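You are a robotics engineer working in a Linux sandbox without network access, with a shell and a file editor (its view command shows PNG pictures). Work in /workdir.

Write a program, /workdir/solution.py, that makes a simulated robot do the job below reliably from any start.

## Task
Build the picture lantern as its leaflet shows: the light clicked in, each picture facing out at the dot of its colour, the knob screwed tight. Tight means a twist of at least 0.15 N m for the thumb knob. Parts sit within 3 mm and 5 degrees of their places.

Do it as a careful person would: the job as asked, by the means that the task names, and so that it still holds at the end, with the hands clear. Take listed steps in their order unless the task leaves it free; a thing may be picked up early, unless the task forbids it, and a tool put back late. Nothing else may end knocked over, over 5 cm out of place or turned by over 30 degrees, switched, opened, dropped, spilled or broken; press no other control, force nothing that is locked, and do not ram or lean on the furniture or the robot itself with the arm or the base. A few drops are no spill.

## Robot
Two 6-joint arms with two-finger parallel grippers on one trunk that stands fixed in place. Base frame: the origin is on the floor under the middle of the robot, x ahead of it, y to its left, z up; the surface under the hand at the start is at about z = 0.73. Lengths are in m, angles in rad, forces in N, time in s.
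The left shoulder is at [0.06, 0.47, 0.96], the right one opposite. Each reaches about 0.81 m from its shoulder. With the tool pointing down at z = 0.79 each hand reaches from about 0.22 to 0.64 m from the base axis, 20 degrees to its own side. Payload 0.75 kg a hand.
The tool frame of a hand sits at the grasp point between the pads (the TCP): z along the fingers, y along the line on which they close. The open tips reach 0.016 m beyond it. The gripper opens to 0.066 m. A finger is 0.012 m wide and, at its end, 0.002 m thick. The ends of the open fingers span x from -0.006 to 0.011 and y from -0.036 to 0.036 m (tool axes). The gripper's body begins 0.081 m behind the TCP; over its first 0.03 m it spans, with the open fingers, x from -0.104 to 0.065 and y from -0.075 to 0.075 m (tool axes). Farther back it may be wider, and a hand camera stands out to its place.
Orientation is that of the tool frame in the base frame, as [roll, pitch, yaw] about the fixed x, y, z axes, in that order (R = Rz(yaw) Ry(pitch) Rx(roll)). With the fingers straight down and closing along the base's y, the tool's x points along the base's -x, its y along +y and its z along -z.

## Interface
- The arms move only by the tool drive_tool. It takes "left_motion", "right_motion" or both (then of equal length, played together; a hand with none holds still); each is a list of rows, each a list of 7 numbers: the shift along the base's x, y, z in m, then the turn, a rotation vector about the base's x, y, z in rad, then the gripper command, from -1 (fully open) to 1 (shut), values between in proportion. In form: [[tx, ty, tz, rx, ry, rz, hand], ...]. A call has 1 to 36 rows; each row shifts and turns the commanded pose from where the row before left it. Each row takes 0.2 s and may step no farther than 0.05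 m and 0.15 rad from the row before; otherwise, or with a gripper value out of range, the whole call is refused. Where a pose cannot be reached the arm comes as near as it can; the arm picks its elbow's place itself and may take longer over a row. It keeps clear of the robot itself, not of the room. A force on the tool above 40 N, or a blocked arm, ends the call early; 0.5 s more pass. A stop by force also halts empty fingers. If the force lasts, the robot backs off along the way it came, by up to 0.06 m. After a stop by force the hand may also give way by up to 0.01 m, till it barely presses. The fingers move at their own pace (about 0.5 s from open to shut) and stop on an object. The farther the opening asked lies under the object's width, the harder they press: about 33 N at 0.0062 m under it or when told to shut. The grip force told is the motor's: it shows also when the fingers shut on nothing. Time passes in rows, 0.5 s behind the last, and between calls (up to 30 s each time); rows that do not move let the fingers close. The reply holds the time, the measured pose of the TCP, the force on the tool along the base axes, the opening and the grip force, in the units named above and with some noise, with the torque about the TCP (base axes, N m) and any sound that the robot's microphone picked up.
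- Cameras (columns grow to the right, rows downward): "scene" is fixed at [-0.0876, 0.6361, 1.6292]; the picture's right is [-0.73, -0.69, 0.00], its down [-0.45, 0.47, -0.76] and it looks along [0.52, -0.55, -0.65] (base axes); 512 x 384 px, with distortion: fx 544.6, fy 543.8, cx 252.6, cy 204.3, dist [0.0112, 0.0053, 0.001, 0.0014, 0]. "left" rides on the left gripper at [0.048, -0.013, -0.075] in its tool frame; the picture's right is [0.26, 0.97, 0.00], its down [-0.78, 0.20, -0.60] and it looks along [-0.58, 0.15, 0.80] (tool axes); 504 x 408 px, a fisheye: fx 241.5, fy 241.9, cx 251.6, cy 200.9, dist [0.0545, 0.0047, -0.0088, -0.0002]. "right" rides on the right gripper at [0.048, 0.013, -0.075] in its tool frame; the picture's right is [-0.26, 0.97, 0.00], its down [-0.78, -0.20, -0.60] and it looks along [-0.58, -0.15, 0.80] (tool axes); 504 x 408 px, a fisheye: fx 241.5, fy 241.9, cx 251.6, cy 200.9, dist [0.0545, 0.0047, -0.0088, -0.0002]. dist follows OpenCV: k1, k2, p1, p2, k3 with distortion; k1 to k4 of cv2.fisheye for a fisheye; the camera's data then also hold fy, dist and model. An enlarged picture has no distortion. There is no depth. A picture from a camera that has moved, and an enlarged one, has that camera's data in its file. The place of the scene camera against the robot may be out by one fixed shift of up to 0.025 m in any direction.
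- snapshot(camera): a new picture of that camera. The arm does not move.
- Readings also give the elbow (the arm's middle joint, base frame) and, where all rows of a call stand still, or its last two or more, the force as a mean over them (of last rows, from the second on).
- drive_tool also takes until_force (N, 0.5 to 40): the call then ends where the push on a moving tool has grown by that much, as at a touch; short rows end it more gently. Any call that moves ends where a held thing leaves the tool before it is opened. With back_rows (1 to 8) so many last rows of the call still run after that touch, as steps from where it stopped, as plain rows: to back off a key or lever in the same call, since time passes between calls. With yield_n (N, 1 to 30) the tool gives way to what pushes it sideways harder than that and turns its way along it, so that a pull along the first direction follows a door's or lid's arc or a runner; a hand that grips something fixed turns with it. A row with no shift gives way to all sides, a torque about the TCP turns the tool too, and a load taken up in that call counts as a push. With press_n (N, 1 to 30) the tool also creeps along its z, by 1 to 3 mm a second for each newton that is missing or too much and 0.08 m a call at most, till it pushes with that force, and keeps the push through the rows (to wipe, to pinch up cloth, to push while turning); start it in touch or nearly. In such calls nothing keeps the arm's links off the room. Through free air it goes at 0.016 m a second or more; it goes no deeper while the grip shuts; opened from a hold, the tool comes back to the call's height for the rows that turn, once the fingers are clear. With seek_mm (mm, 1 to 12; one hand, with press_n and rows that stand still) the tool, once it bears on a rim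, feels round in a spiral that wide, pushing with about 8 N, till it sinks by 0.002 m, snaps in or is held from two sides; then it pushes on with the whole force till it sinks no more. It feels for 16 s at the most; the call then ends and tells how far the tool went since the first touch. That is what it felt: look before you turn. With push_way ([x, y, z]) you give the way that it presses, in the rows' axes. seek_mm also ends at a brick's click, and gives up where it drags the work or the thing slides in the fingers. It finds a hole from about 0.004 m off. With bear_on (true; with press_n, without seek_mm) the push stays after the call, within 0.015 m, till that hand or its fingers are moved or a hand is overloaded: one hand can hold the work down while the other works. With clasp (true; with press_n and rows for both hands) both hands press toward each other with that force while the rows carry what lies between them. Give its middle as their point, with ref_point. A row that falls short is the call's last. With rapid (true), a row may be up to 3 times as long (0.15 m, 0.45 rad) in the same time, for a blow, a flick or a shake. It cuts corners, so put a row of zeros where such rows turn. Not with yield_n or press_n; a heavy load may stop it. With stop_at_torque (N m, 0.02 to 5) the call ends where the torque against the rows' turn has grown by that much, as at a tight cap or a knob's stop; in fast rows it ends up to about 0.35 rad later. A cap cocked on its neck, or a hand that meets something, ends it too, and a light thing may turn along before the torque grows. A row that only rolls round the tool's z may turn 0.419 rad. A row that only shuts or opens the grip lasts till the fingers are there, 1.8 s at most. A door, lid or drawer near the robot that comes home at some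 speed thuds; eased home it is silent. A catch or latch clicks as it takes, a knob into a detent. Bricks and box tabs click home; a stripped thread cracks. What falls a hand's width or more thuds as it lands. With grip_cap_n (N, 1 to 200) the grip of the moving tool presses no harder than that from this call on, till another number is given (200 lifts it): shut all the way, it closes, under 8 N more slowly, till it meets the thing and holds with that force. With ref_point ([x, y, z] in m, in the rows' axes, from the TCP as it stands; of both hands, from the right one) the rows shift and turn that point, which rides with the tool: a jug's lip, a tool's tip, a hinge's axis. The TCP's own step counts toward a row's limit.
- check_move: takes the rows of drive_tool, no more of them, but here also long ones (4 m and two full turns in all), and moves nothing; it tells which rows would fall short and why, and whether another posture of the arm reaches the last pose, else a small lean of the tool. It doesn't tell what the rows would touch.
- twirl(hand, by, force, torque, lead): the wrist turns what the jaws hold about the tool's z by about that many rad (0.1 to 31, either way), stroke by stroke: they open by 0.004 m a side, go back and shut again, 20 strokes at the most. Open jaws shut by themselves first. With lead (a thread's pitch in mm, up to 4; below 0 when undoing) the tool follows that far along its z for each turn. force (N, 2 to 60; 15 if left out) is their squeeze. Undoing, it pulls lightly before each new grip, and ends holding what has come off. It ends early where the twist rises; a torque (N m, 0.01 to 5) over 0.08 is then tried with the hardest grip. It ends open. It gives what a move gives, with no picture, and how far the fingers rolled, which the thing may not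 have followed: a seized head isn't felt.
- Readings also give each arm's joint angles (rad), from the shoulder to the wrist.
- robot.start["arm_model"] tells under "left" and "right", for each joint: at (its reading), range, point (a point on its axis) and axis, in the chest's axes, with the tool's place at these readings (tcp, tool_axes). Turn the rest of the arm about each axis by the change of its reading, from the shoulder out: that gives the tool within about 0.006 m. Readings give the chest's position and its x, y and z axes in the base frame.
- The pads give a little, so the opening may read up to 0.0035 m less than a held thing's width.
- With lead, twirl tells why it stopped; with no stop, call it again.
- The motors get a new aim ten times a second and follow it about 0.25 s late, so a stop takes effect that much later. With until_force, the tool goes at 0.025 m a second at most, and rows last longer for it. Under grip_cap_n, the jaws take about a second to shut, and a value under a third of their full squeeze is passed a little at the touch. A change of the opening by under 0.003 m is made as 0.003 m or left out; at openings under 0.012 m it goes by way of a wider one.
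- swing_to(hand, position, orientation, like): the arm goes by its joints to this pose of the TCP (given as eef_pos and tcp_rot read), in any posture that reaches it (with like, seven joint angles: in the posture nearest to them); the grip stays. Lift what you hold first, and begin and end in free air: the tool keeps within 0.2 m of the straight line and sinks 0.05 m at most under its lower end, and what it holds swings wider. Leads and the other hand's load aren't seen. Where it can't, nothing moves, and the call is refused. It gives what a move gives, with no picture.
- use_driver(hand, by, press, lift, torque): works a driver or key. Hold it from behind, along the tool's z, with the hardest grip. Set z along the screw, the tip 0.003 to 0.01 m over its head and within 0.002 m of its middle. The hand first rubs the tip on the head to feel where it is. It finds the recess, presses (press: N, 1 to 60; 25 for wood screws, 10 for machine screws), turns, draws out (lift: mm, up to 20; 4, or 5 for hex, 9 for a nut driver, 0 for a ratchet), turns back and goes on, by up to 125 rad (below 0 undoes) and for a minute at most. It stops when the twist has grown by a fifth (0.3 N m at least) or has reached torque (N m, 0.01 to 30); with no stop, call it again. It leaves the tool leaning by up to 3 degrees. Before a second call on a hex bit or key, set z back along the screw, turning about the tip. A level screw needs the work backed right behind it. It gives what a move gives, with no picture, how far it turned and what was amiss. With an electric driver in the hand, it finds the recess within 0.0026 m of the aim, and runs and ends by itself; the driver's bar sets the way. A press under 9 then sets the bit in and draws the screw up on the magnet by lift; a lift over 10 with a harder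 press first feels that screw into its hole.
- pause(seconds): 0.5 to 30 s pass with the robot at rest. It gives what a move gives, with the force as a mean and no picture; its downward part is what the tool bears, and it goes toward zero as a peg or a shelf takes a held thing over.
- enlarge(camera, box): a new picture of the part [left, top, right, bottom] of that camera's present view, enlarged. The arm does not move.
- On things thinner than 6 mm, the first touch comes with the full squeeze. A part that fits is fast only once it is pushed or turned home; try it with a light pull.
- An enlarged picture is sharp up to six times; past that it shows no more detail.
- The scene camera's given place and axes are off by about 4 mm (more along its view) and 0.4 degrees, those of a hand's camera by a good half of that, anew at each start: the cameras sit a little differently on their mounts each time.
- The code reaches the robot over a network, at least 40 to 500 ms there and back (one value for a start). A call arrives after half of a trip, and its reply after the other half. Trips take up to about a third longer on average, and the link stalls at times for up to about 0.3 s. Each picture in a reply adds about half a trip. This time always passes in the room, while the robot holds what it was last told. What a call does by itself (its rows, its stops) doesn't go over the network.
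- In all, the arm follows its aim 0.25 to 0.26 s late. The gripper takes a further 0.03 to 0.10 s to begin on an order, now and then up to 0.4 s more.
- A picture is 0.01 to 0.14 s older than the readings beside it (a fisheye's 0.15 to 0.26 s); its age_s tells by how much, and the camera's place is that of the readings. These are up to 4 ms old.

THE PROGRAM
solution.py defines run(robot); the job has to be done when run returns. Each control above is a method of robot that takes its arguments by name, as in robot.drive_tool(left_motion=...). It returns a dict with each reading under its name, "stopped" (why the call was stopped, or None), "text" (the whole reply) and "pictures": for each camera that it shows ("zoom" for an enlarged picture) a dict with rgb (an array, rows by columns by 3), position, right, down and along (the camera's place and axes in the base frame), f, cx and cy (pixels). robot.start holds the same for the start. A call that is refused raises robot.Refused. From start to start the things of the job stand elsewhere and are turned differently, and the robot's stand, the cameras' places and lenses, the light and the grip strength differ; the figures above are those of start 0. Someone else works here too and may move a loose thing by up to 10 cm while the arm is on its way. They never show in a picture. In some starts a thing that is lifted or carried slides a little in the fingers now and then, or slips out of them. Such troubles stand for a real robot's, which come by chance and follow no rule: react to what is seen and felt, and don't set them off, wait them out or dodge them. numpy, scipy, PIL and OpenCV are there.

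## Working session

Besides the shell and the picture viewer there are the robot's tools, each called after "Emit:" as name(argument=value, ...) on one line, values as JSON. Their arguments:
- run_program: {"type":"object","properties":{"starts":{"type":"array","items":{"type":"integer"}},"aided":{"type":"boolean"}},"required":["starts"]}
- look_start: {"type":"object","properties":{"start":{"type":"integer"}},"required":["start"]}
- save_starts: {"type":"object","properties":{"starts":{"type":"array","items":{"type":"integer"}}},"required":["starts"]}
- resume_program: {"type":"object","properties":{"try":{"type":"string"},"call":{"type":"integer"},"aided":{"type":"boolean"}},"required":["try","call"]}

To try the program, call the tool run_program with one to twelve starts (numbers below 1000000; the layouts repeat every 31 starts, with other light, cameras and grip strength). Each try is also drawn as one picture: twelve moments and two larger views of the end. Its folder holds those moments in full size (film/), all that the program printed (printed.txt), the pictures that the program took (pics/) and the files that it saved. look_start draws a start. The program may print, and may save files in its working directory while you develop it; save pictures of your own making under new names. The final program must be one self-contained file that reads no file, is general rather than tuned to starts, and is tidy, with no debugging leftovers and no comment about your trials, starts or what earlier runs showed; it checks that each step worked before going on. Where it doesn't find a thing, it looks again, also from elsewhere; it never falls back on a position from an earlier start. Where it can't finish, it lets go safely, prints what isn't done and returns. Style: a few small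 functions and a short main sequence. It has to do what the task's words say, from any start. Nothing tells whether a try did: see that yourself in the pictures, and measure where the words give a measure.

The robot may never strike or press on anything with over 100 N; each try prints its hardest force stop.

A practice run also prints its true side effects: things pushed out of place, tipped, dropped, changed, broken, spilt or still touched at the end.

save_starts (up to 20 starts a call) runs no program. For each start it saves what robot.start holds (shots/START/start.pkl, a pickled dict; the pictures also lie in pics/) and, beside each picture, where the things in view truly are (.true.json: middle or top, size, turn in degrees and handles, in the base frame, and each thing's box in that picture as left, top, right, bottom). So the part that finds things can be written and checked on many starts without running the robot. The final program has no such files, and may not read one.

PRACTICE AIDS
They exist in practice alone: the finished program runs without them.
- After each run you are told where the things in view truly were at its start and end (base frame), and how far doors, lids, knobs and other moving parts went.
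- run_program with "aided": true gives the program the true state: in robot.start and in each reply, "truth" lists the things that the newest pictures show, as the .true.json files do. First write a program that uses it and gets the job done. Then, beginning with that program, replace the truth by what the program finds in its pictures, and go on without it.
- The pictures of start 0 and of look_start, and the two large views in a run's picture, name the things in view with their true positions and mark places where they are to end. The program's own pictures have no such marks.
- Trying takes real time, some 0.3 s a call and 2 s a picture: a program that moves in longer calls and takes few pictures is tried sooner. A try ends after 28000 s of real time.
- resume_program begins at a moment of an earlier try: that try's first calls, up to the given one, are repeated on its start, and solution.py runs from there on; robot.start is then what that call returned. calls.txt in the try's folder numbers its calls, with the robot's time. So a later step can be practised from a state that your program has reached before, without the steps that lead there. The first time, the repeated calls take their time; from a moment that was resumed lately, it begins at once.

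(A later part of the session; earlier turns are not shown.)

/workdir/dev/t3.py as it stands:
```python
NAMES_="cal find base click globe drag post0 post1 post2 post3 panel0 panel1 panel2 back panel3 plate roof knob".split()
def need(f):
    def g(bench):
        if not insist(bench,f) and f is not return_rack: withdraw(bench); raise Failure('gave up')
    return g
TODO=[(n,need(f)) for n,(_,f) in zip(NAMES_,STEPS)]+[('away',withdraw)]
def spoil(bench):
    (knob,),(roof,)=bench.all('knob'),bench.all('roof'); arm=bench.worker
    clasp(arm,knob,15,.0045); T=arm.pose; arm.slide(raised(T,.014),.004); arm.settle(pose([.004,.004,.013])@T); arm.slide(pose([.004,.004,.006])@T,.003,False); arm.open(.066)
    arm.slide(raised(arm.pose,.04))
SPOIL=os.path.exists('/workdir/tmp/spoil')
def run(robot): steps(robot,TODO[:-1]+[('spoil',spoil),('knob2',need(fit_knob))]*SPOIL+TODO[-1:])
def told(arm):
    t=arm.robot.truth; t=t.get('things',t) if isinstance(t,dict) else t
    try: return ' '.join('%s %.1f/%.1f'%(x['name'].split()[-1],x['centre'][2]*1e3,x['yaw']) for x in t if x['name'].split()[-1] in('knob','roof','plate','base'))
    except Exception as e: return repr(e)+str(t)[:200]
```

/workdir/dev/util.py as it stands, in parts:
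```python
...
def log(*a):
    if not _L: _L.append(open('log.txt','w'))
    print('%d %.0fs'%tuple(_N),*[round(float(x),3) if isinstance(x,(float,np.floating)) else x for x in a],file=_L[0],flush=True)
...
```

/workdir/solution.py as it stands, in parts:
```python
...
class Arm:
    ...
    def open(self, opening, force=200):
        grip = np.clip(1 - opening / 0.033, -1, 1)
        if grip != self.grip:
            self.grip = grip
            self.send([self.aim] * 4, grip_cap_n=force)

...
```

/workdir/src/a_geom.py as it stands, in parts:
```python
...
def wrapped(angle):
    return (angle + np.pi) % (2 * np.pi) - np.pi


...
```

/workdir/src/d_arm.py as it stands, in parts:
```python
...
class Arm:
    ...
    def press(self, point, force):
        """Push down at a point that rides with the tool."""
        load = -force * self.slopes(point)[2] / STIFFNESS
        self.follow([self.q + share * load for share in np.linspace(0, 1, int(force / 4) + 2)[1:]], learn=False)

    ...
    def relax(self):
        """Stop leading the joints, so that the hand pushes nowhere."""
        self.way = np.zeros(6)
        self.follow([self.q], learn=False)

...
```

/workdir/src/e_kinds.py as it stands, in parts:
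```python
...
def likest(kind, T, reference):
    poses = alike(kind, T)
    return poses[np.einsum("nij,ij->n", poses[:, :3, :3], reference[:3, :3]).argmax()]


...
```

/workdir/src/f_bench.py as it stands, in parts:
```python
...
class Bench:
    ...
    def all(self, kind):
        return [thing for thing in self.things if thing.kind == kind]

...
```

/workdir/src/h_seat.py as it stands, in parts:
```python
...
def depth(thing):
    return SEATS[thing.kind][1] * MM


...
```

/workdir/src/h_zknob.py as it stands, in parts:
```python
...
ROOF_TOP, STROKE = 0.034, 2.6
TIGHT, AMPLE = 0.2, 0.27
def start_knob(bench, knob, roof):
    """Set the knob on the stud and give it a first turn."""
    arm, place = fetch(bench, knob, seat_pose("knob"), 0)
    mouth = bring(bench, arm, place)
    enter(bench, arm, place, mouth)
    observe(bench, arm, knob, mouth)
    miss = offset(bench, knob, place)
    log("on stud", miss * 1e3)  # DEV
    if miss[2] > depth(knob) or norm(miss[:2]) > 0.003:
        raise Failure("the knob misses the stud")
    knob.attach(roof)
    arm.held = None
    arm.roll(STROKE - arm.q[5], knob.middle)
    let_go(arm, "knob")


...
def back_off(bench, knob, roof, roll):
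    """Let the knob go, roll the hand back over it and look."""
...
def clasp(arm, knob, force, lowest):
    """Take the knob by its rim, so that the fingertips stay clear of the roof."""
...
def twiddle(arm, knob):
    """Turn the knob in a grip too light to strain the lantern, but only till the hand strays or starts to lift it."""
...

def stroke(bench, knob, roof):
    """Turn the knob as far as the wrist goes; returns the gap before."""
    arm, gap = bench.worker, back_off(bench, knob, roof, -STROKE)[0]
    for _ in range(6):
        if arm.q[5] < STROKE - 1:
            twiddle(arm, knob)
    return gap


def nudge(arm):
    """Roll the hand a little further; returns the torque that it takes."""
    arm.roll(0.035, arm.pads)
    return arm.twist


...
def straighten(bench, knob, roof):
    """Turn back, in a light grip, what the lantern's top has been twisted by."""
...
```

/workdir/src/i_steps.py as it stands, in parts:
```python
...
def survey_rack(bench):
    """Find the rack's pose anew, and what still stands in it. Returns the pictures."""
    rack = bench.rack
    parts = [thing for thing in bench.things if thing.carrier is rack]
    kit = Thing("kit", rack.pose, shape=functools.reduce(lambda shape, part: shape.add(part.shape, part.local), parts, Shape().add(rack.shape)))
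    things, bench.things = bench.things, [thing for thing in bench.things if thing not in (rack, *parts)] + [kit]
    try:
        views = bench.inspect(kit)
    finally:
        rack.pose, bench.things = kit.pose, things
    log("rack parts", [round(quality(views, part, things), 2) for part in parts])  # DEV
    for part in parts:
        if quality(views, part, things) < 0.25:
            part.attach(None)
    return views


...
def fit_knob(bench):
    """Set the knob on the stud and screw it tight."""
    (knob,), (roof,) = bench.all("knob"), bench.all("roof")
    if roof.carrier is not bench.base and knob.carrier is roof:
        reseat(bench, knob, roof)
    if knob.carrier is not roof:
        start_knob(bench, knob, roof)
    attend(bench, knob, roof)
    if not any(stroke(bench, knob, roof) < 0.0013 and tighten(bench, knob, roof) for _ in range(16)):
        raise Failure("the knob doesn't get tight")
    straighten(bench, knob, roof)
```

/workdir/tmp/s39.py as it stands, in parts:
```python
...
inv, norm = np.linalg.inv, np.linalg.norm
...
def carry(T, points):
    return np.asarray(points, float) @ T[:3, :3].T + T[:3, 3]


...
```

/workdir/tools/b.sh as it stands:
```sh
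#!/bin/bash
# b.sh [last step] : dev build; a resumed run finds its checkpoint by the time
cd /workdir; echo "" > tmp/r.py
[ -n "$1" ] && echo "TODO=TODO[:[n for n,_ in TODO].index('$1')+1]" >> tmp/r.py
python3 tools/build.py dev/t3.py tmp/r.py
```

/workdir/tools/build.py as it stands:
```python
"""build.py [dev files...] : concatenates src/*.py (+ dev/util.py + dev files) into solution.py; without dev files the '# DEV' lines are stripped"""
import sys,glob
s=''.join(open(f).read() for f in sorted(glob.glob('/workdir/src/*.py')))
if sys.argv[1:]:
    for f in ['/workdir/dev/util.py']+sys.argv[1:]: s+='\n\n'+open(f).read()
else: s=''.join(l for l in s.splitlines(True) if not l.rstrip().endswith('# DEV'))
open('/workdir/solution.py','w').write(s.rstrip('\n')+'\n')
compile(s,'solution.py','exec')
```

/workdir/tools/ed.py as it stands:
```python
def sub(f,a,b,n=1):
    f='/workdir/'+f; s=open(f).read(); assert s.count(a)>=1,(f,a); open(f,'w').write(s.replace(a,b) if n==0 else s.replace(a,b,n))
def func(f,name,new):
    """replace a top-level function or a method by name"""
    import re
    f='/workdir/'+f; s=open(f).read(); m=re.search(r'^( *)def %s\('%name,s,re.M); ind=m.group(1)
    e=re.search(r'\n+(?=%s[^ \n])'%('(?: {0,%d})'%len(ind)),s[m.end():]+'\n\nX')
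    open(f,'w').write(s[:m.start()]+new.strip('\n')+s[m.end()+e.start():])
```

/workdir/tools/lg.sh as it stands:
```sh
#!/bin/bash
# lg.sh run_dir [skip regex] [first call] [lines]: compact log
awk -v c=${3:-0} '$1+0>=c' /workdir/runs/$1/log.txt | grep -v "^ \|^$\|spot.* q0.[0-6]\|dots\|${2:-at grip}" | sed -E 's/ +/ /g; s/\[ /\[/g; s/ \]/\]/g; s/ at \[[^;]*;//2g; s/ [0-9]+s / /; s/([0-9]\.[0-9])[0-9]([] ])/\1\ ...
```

```bash
cd /workdir; python3 - <<'E'
import sys; sys.path.insert(0,'tools')
from ed import *
f='src/h_zknob.py'
sub(f,'if miss[2] > depth(knob) or norm(miss[:2]) > 0.003:','if miss[2] + norm(miss[:2]) > depth(knob):')
func(f,'stroke','''def stroke(bench, knob, roof):
    """Turn the knob as far as the wrist goes; tells whether it may have got down to the roof by that."""
    arm, last = bench.worker, back_off(bench, knob, roof, -STROKE)[0] < 0.0013
    for _ in range(1 if last else 6):
        if arm.q[5] < STROKE - 1:
            twiddle(arm, knob)
    return last
''')
func(f,'tighten','''def wring(arm, knob, idle):
    """Bear down on the knob, which steadies the lantern, and turn it in small steps till the grip gives.

    Returns the greatest torque beyond that of the idle wrist, and whether the knob runs free."""
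    twists, most = [0, 0], 0
    clasp(arm, knob, 200, 0.0065)
    arm.press(arm.pads, 7)
    for count in range(30):
        twists.append(nudge(arm) - idle)
        most, height = max(most, np.mean(twists[-3:])), carry(inv(knob.pose), arm.pads)[2]
        if most > AMPLE or height < 0.0015 or count > 8 and np.mean(twists[-4:]) < 0.055:
            break
    log("tight ", "idle", idle, (np.array(twists) * 100).round(), carry(inv(knob.pose), arm.pads) * 1e3)  # DEV
    arm.relax()
    return most, most < 0.1 and height > 0.0035


def tighten(bench, knob, roof):
    """Turn the knob in the hardest grip, taking it anew where the fingers have slid off; tells whether it got tight."""
    arm = bench.worker
    back_off(bench, knob, roof, -1.5)
    idle = np.mean([nudge(arm) for _ in range(5)])
    for _ in range(6):
        torque, free = wring(arm, knob, idle)
        if free or back_off(bench, knob, roof, min(arm.q[5], 1.5))[0] > 0.001:
            return False
        if torque > TIGHT:
            return True
    return False
''')
f='src/i_steps.py'
sub(f,'stroke(bench, knob, roof) < 0.0013 and','stroke(bench, knob, roof) and')
sub(f,'''        rack.pose, bench.things = kit.pose, things''','''        rack.pose, bench.things = likest("rack", kit.pose, rack.pose), things''')
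E
sed -n 44,108p src/e_kinds.py; bash tools/b.sh; cat runs/048_start75/ck.txt | tail -1
```

```text
def likest(kind, T, reference):
    poses = alike(kind, T)
    return poses[np.einsum("nij,ij->n", poses[:, :3, :3], reference[:3, :3]).argmax()]


def resting(kind, spot, angle, heading, spun=0.0, level=TABLE):
    """The pose of a thing with its middle over a spot, tipped by an angle toward a heading."""
    shape, R = SHAPES[kind], rot(heading * Z) @ rot(angle * Y) @ rot((spun - heading * (angle < 1)) * Z)
    return pose([*(spot[:2] - (R @ shape.middle)[:2]), level - (shape.corners @ R[2]).min()], R)


def attitudes(kind, spot):
    """The poses in which a thing may be found at a spot."""
    turns, poses = KINDS[kind].turns, []
    for angle in KINDS[kind].tilts:
        headings = [0] if angle % 180 == 0 else range(0, 360, 90 if angle < 20 else 10 if kind == "post" else 24)
        spins = range(0, 360 // turns, 9) if angle < 20 else [0]
        poses += [resting(kind, spot, *np.radians([angle, heading, spun])) for heading in headings for spun in spins]
    return poses


def tints(view, points):
    """Redness, yellowness and brightness where these points show."""
    r, g, b = np.moveaxis(np.log((view.sample(view.project(points)) + 4) / view.arm.grey), -1, 0)
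    return np.stack([r - g, g - b, g], -1)


def painted(view, kind, points):
    shades = tints(view, points)
    return ((shades > PAINTS[kind][1]) & (shades < PAINTS[kind][2])).all(-1)


def spots(view, kind, others):
    """Places on the table where the picture has a patch of this kind's colour and size."""
    step, height = 0.004, TABLE + SHAPES[kind].middle[2] + BOARD / 2
    grid = np.stack(np.meshgrid(np.arange(0.2, 0.65 + SHAPES[kind].radius, step), np.arange(-0.62, 0.62, step), [height]), -1)[:, :, 0]
    mask = painted(view, kind, grid) & (norm(grid - view.pose[:3, 3], axis=2) < 0.5)
    mask[mask] = view.shows(grid[mask], others)
    size = round(PAINTS[kind][0] * MM / step)
    inner, outer = (cv2.blur(mask.astype(np.float32), (n, n)) for n in (size, 2 * size))
    score, found = inner - 0.8 * outer, []
    while len(found) < 3 and score.max() > 0.07:
        found.append(grid.reshape(-1, 3)[score.argmax()])
        score[norm(grid - found[-1], axis=2) < PAINTS[kind][0] * MM] = 0
    return found


def paint_share(view, thing, others):
    """How much of the thing shows its kind's colour."""
    points = outline(view, thing, others)[0]
    if len(points) < 10:
        return 0.0
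    return painted(view, thing.kind, carry(thing.pose, 0.8 * points + 0.2 * thing.shape.middle)[None]).mean()


def shade(views, points, others):
    """The usual tint of these points where they show; grey if they never do."""
    found = np.concatenate([tints(view, points[None])[0, view.shows(points, others)] for view in views])
    return np.median(found, 0) if len(found) else np.zeros(3)


def colour_names(shades):
    """The four colours, matched to four measured tints."""
    hues = unit(np.array(shades)[:, :2])
    return max(itertools.permutations(HUES), key=lambda names: sum(hue @ HUES[name] for hue, name in zip(hues, names)))
roof 906 1267.6
```

Emit:
resume_program(try="048_start75", call=906)

```text
start 75: the program ran to its end; ended at 1711 s after 283 calls; force stops 0; side effects: none; picture: runs/049_start75/film.png
truly, at the start (base frame, m): lantern base middle [0.59, 0.046, 0.743], turned 92.0 degrees; corner post middle [0.49, 0.375, 0.79], turned -90.0 degrees; corner post middle [0.49, 0.315, 0.79], turned -90.0 degrees; corner post middle [0.49, 0.255, 0.79], turned -90.0 degrees; corner post middle [0.49, 0.195, 0.79], turned -90.0 degrees; blue picture panel middle [0.633, 0.345, 0.779], turned -90.0 degrees; orange picture panel middle [0.56, 0.345, 0.779], turned -90.0 degrees; green picture panel middle [0.56, 0.225, 0.779], turned -90.0 degrees; purple picture panel middle [0.633, 0.225, 0.779], turned -90.0 degrees; light globe middle [0.292, -0.222, 0.749], turned 85.0 degrees; ceiling plate middle [0.591, -0.175, 0.772], turned -89.0 degrees; lantern roof middle [0.652, -0.402, 0.762], turned 67.0 degrees; light module middle [0.484, -0.342, 0.752], turned -179.0 degrees; thumb knob middle [0.433, -0.056, 0.739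], turned 135.0 degrees; lantern roof board middle [0.553, -0.251, 0.738], turned -89.0 degrees; lantern wall board middle [0.56, 0.285, 0.738], turned -90.0 degrees
truly, at the end (base frame, m): lantern base middle [0.298, 0.026, 0.743], turned 94.0 degrees; corner post middle [0.347, -0.017, 0.799], turned -176.0 degrees; corner post middle [0.256, -0.023, 0.799], turned -176.0 degrees; corner post middle [0.249, 0.069, 0.799], turned -176.0 degrees; corner post middle [0.341, 0.075, 0.799], turned -176.0 degrees; blue picture panel middle [0.344, 0.028, 0.8], turned 93.0 degrees; orange picture panel middle [0.296, 0.072, 0.8], turned -177.0 degrees; green picture panel middle [0.253, 0.022, 0.8], turned -87.0 degrees; purple picture panel middle [0.301, -0.02, 0.8], turned 3.0 degrees; ceiling plate middle [0.298, 0.025, 0.871], turned 4.0 degrees; lantern roof middle [0.298, 0.026, 0.871], turned -177.0 degrees; light module middle [0.298, 0.026, 0.761], turned -135.0 degrees; thumb knob middle [0.298, 0.025, 0.897], turned 52.0 degrees; lantern wall board middle [0.546, 0.302, 0.738], turned -96.0 degrees; lantern roof board middle [0.553, -0.25, 0.738], turned -89.0 degrees; yellow t-shirt middle [0.434, -0.728, 0.768], its own corners (two of the hem, then the upper outer ends) [[0.418, -0.748, 0.735], [0.427, -0.697, 0.736], [0.398, -0.644, 0.735], [0.485, -0.774, 0.735]], the middle of its top edge [0.43, -0.702, 0.804], 18% lying open
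resume (0.20000000000004547, -48, '048_start75', 'roof')
done
```

```bash
cd /workdir; bash tools/lg.sh 049_start75 'at grip\|spot\|enter\|refit\| obs\|clasp' 906 60 | cut -c1-170 | sed -E 's/stopped in row.*left the tool.*/left tool/; s/roof q0.. at \[[^]]*\] //; s/knob q0.. base q0..//' | tail -16
```

```text
1026 twiddle 2.557 [0. -0.1 -0. -0. 0. -0.1 0.2 -0.1 -0.1 -0.4 -0.6 -0.9 -0.8] [-1.3 -0.8] 0.099
1032 gauge [1032] tilt 0.1 yaw -176.1;  gap 3.4 miss [0.3 -0.4 1.6 -2.5 2.1 -5.0] 
1038 twiddle -2.174 [0. 1.1] [-0.0 0.1] 0.121
1055 twiddle 2.548 [0. 0. 0.1 0.3 0. -0.4 -0.7 -0.9 -1. -0.7 -0.5 -0.5] [0.0 0.2] 0.09
1061 gauge [1061] tilt 0.1 yaw -177.3;  gap 2.4 miss [-0.1 -0.3 1.6 -2.4 1.6 -25.1] 
1088 twiddle 2.568 [0. 0.1 0.2 0.1 -0.1 0.1 -0.1 -0.1 -0. -0.2 -0.1 -0.2 -0.1] [-1.1 0.1] 0.069
1094 gauge [1094] tilt 0.2 yaw -177.3;  gap 1.3 miss [-0.3 -0.3 1.5 -2.2 1.9 -27.5] 
1111 twiddle 2.561 [0. 0. -0.1 -0.1 -0.2 -0.4 -0.5 -0.4 -0.7 -0.7 -0.4 -0.4 -0.5] [-0.7 0.9] 0.128
1117 gauge [1117] tilt 0.1 yaw -177.4;  gap 0.4 miss [-0.1 -0.3 1.5 -2.3 1.6 -28.8] 
1137 twiddle 2.542 [0. -0.1 -0.2 -0.5 -0.6 -0.7 -0.5 -0.8 -0.6 -0.6 -0.6 -0.5 -0.2] [-0.3 -0.1] 0.161
1142 gauge [1142] tilt 0.0 yaw -177.6;  gap -0.2 miss [0.2 -0.0 1.5 -2.9 1.9 -31.9] 
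1176 tight idle 0.058 [0. 0. 2. 2. -3. -1. 3. 5. 8. 9. 9. 12. 14. 20. 24. 19. 17. 9. 21. 30. 36.] [1.5 -1.6 2.6]
1182 gauge [1182] tilt 0.1 yaw -176.9;  gap -0.2 miss [-0.5 -0.5 1.4 -2.3 1.1 -18.7] 
1185 gauge [1185] tilt 0.1 yaw -177.1;  gap -0.3 miss [-0.5 -0.5 1.4 -1.9 0.6 -19.3] 
1185 CHECKPOINT knob 1185
1189 CHECKPOINT away 1189
```

```bash
cd /workdir; cat >> dev/t3.py <<'E'
def stress(bench):
    global TIGHT
    TIGHT=.6
    (knob,),(roof,)=bench.all('knob'),bench.all('roof')
    log('result',tighten(bench,knob,roof)); straighten(bench,knob,roof)
if os.path.exists('/workdir/tmp/stress'): TODO.insert(-1,('stress',stress))
E
touch tmp/stress; bash tools/b.sh; grep knob runs/048_start63/ck.txt runs/048_start41/ck.txt; cat tools/b.sh
```

```text
runs/048_start63/ck.txt:knob 1327 2053.6
runs/048_start41/ck.txt:knob 1221 1785.0
#!/bin/bash
# b.sh [last step] : dev build; a resumed run finds its checkpoint by the time
cd /workdir; echo "" > tmp/r.py
[ -n "$1" ] && echo "TODO=TODO[:[n for n,_ in TODO].index('$1')+1]" >> tmp/r.py
python3 tools/build.py dev/t3.py tmp/r.py
```

Emit:
resume_program(try="048_start63", call=1327)

```text
start 63: the program ran to its end; ended at 2305 s after 201 calls; force stops 0; side effects: none; picture: runs/050_start63/film.png
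truly, at the start (base frame, m): lantern base middle [0.571, 0.11, 0.743], turned -93.0 degrees; corner post middle [0.49, 0.425, 0.79], turned -90.0 degrees; corner post middle [0.49, 0.365, 0.79], turned -90.0 degrees; corner post middle [0.49, 0.305, 0.79], turned -90.0 degrees; corner post middle [0.49, 0.245, 0.79], turned -90.0 degrees; blue picture panel middle [0.633, 0.395, 0.779], turned -90.0 degrees; orange picture panel middle [0.56, 0.395, 0.779], turned -90.0 degrees; green picture panel middle [0.56, 0.275, 0.779], turned -90.0 degrees; purple picture panel middle [0.633, 0.275, 0.779], turned -90.0 degrees; light globe middle [0.416, -0.163, 0.751], turned 178.0 degrees; ceiling plate middle [0.602, -0.134, 0.772], turned -90.0 degrees; lantern roof middle [0.653, -0.344, 0.764], turned -56.0 degrees; light module middle [0.493, -0.3, 0.752], turned -180.0 degrees; thumb knob middle [0.457, 0.048, 0.739], turned 165.0 degrees; lantern roof board middle [0.562, -0.21, 0.738], turned -90.0 degrees; lantern wall board middle [0.56, 0.335, 0.738], turned -90.0 degrees
truly, at the end (base frame, m): lantern base middle [0.302, 0.03, 0.743], turned -93.0 degrees; corner post middle [0.345, -0.019, 0.799], turned 177.0 degrees; corner post middle [0.254, -0.013, 0.799], turned 177.0 degrees; corner post middle [0.259, 0.079, 0.799], turned 177.0 degrees; corner post middle [0.351, 0.073, 0.799], turned 177.0 degrees; blue picture panel middle [0.257, 0.034, 0.8], turned -94.0 degrees; orange picture panel middle [0.299, -0.016, 0.8], turned -4.0 degrees; green picture panel middle [0.348, 0.028, 0.8], turned 86.0 degrees; purple picture panel middle [0.305, 0.076, 0.8], turned 176.0 degrees; light globe middle [0.303, 0.031, 0.791], turned -157.0 degrees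; ceiling plate middle [0.302, 0.03, 0.871], turned -4.0 degrees; lantern roof middle [0.302, 0.031, 0.871], turned -6.0 degrees; light module middle [0.302, 0.03, 0.76], turned -128.0 degrees; thumb knob middle [0.302, 0.03, 0.897], turned -6.0 degrees; lantern wall board middle [0.538, 0.338, 0.738], turned -89.0 degrees; yellow t-shirt middle [0.434, -0.678, 0.768], its own corners (two of the hem, then the upper outer ends) [[0.418, -0.698, 0.735], [0.427, -0.647, 0.736], [0.398, -0.594, 0.735], [0.485, -0.724, 0.735]], the middle of its top edge [0.43, -0.652, 0.804], 18% lying open
resume (0.900000000000091, -48, '048_start63', 'knob')
done
```

```bash
cd /workdir; bash tools/lg.sh 050_start63 'at grip\|spot\|enter\|refit\| obs\|clasp' 1300 60 | cut -c1-170 | sed -E 's/stopped in row.*left the tool.*/left tool/; s/roof q0.. at \[[^]]*\] //; s/knob q0.. base q0..//' | tail -20
```

```text
1330 gauge [1330] tilt 0.3 yaw 84.9;  gap 0.0 miss [-0.3 -0.2 1.2 -5.1 1.7 -38.8] 
1356 tight idle 0.077 [0. 0. 17. 20. 22. 14. 21. 14. 12. 4. 14. 9. 9. 3.] [1.3 0.5 1.3]
1362 gauge [1362] tilt 0.4 yaw 84.5;  gap 0.0 miss [-0.2 0.4 1.1 -4.5 1.9 -47.6] 
1377 tight idle 0.077 [0. 0. -4. 3. 2. 12. -4. 14. 24. 33. 38.] [2.2 1.5 1.8]
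1383 gauge [1383] tilt 0.6 yaw 84.5;  gap 0.1 miss [-0.3 0.5 1.0 -3.4 0.3 -47.5] 
1409 tight idle 0.077 [0. 0. 15. 6. 5. 14. 18. 20. 24. 20. 19. 17. 17. 7.] [1.6 1.2 1.3]
1415 gauge [1415] tilt 0.6 yaw 85.0;  gap 0.0 miss [-0.7 0.7 1.2 -2.4 0.8 -37.9] 
1437 tight idle 0.077 [0. 0. 0. 3. 1. 5. -6. 2. 4. 6. 1. 2.] [4.1 2.4 1.7]
1443 gauge [1443] tilt 0.7 yaw 85.6;  gap -0.0 miss [-0.9 0.9 1.0 -3.8 0.6 -28.2] 
1481 tight idle 0.077 [0. 0. 9. 15. 11. 2. 9. 10. 17. 19. 21. 24. 22. 21. 23. 19. -1.] [6.5 -0.2 0.5]
1487 gauge [1487] tilt 0.7 yaw 85.4;  gap 0.0 miss [-0.9 -0.0 1.1 -3.0 0.3 -30.3] 
1515 tight idle 0.077 [0. 0. -4. 1. 4. 2. 6. 5. 12. 19. 30. 45.] [-1.5 -0.2 2.2]
1521 gauge [1521] tilt 0.5 yaw 84.5;  gap 0.0 miss [-0.5 0.5 1.1 -3.3 0.4 -44.3] 
1521 result False
1524 gauge [1524] tilt 0.6 yaw 84.6;  gap 0.0 miss [-0.4 0.6 1.1 -3.1 1.2 -43.9] 
1524 CHECKPOINT stress 1524
1528 CHECKPOINT away 1528
```

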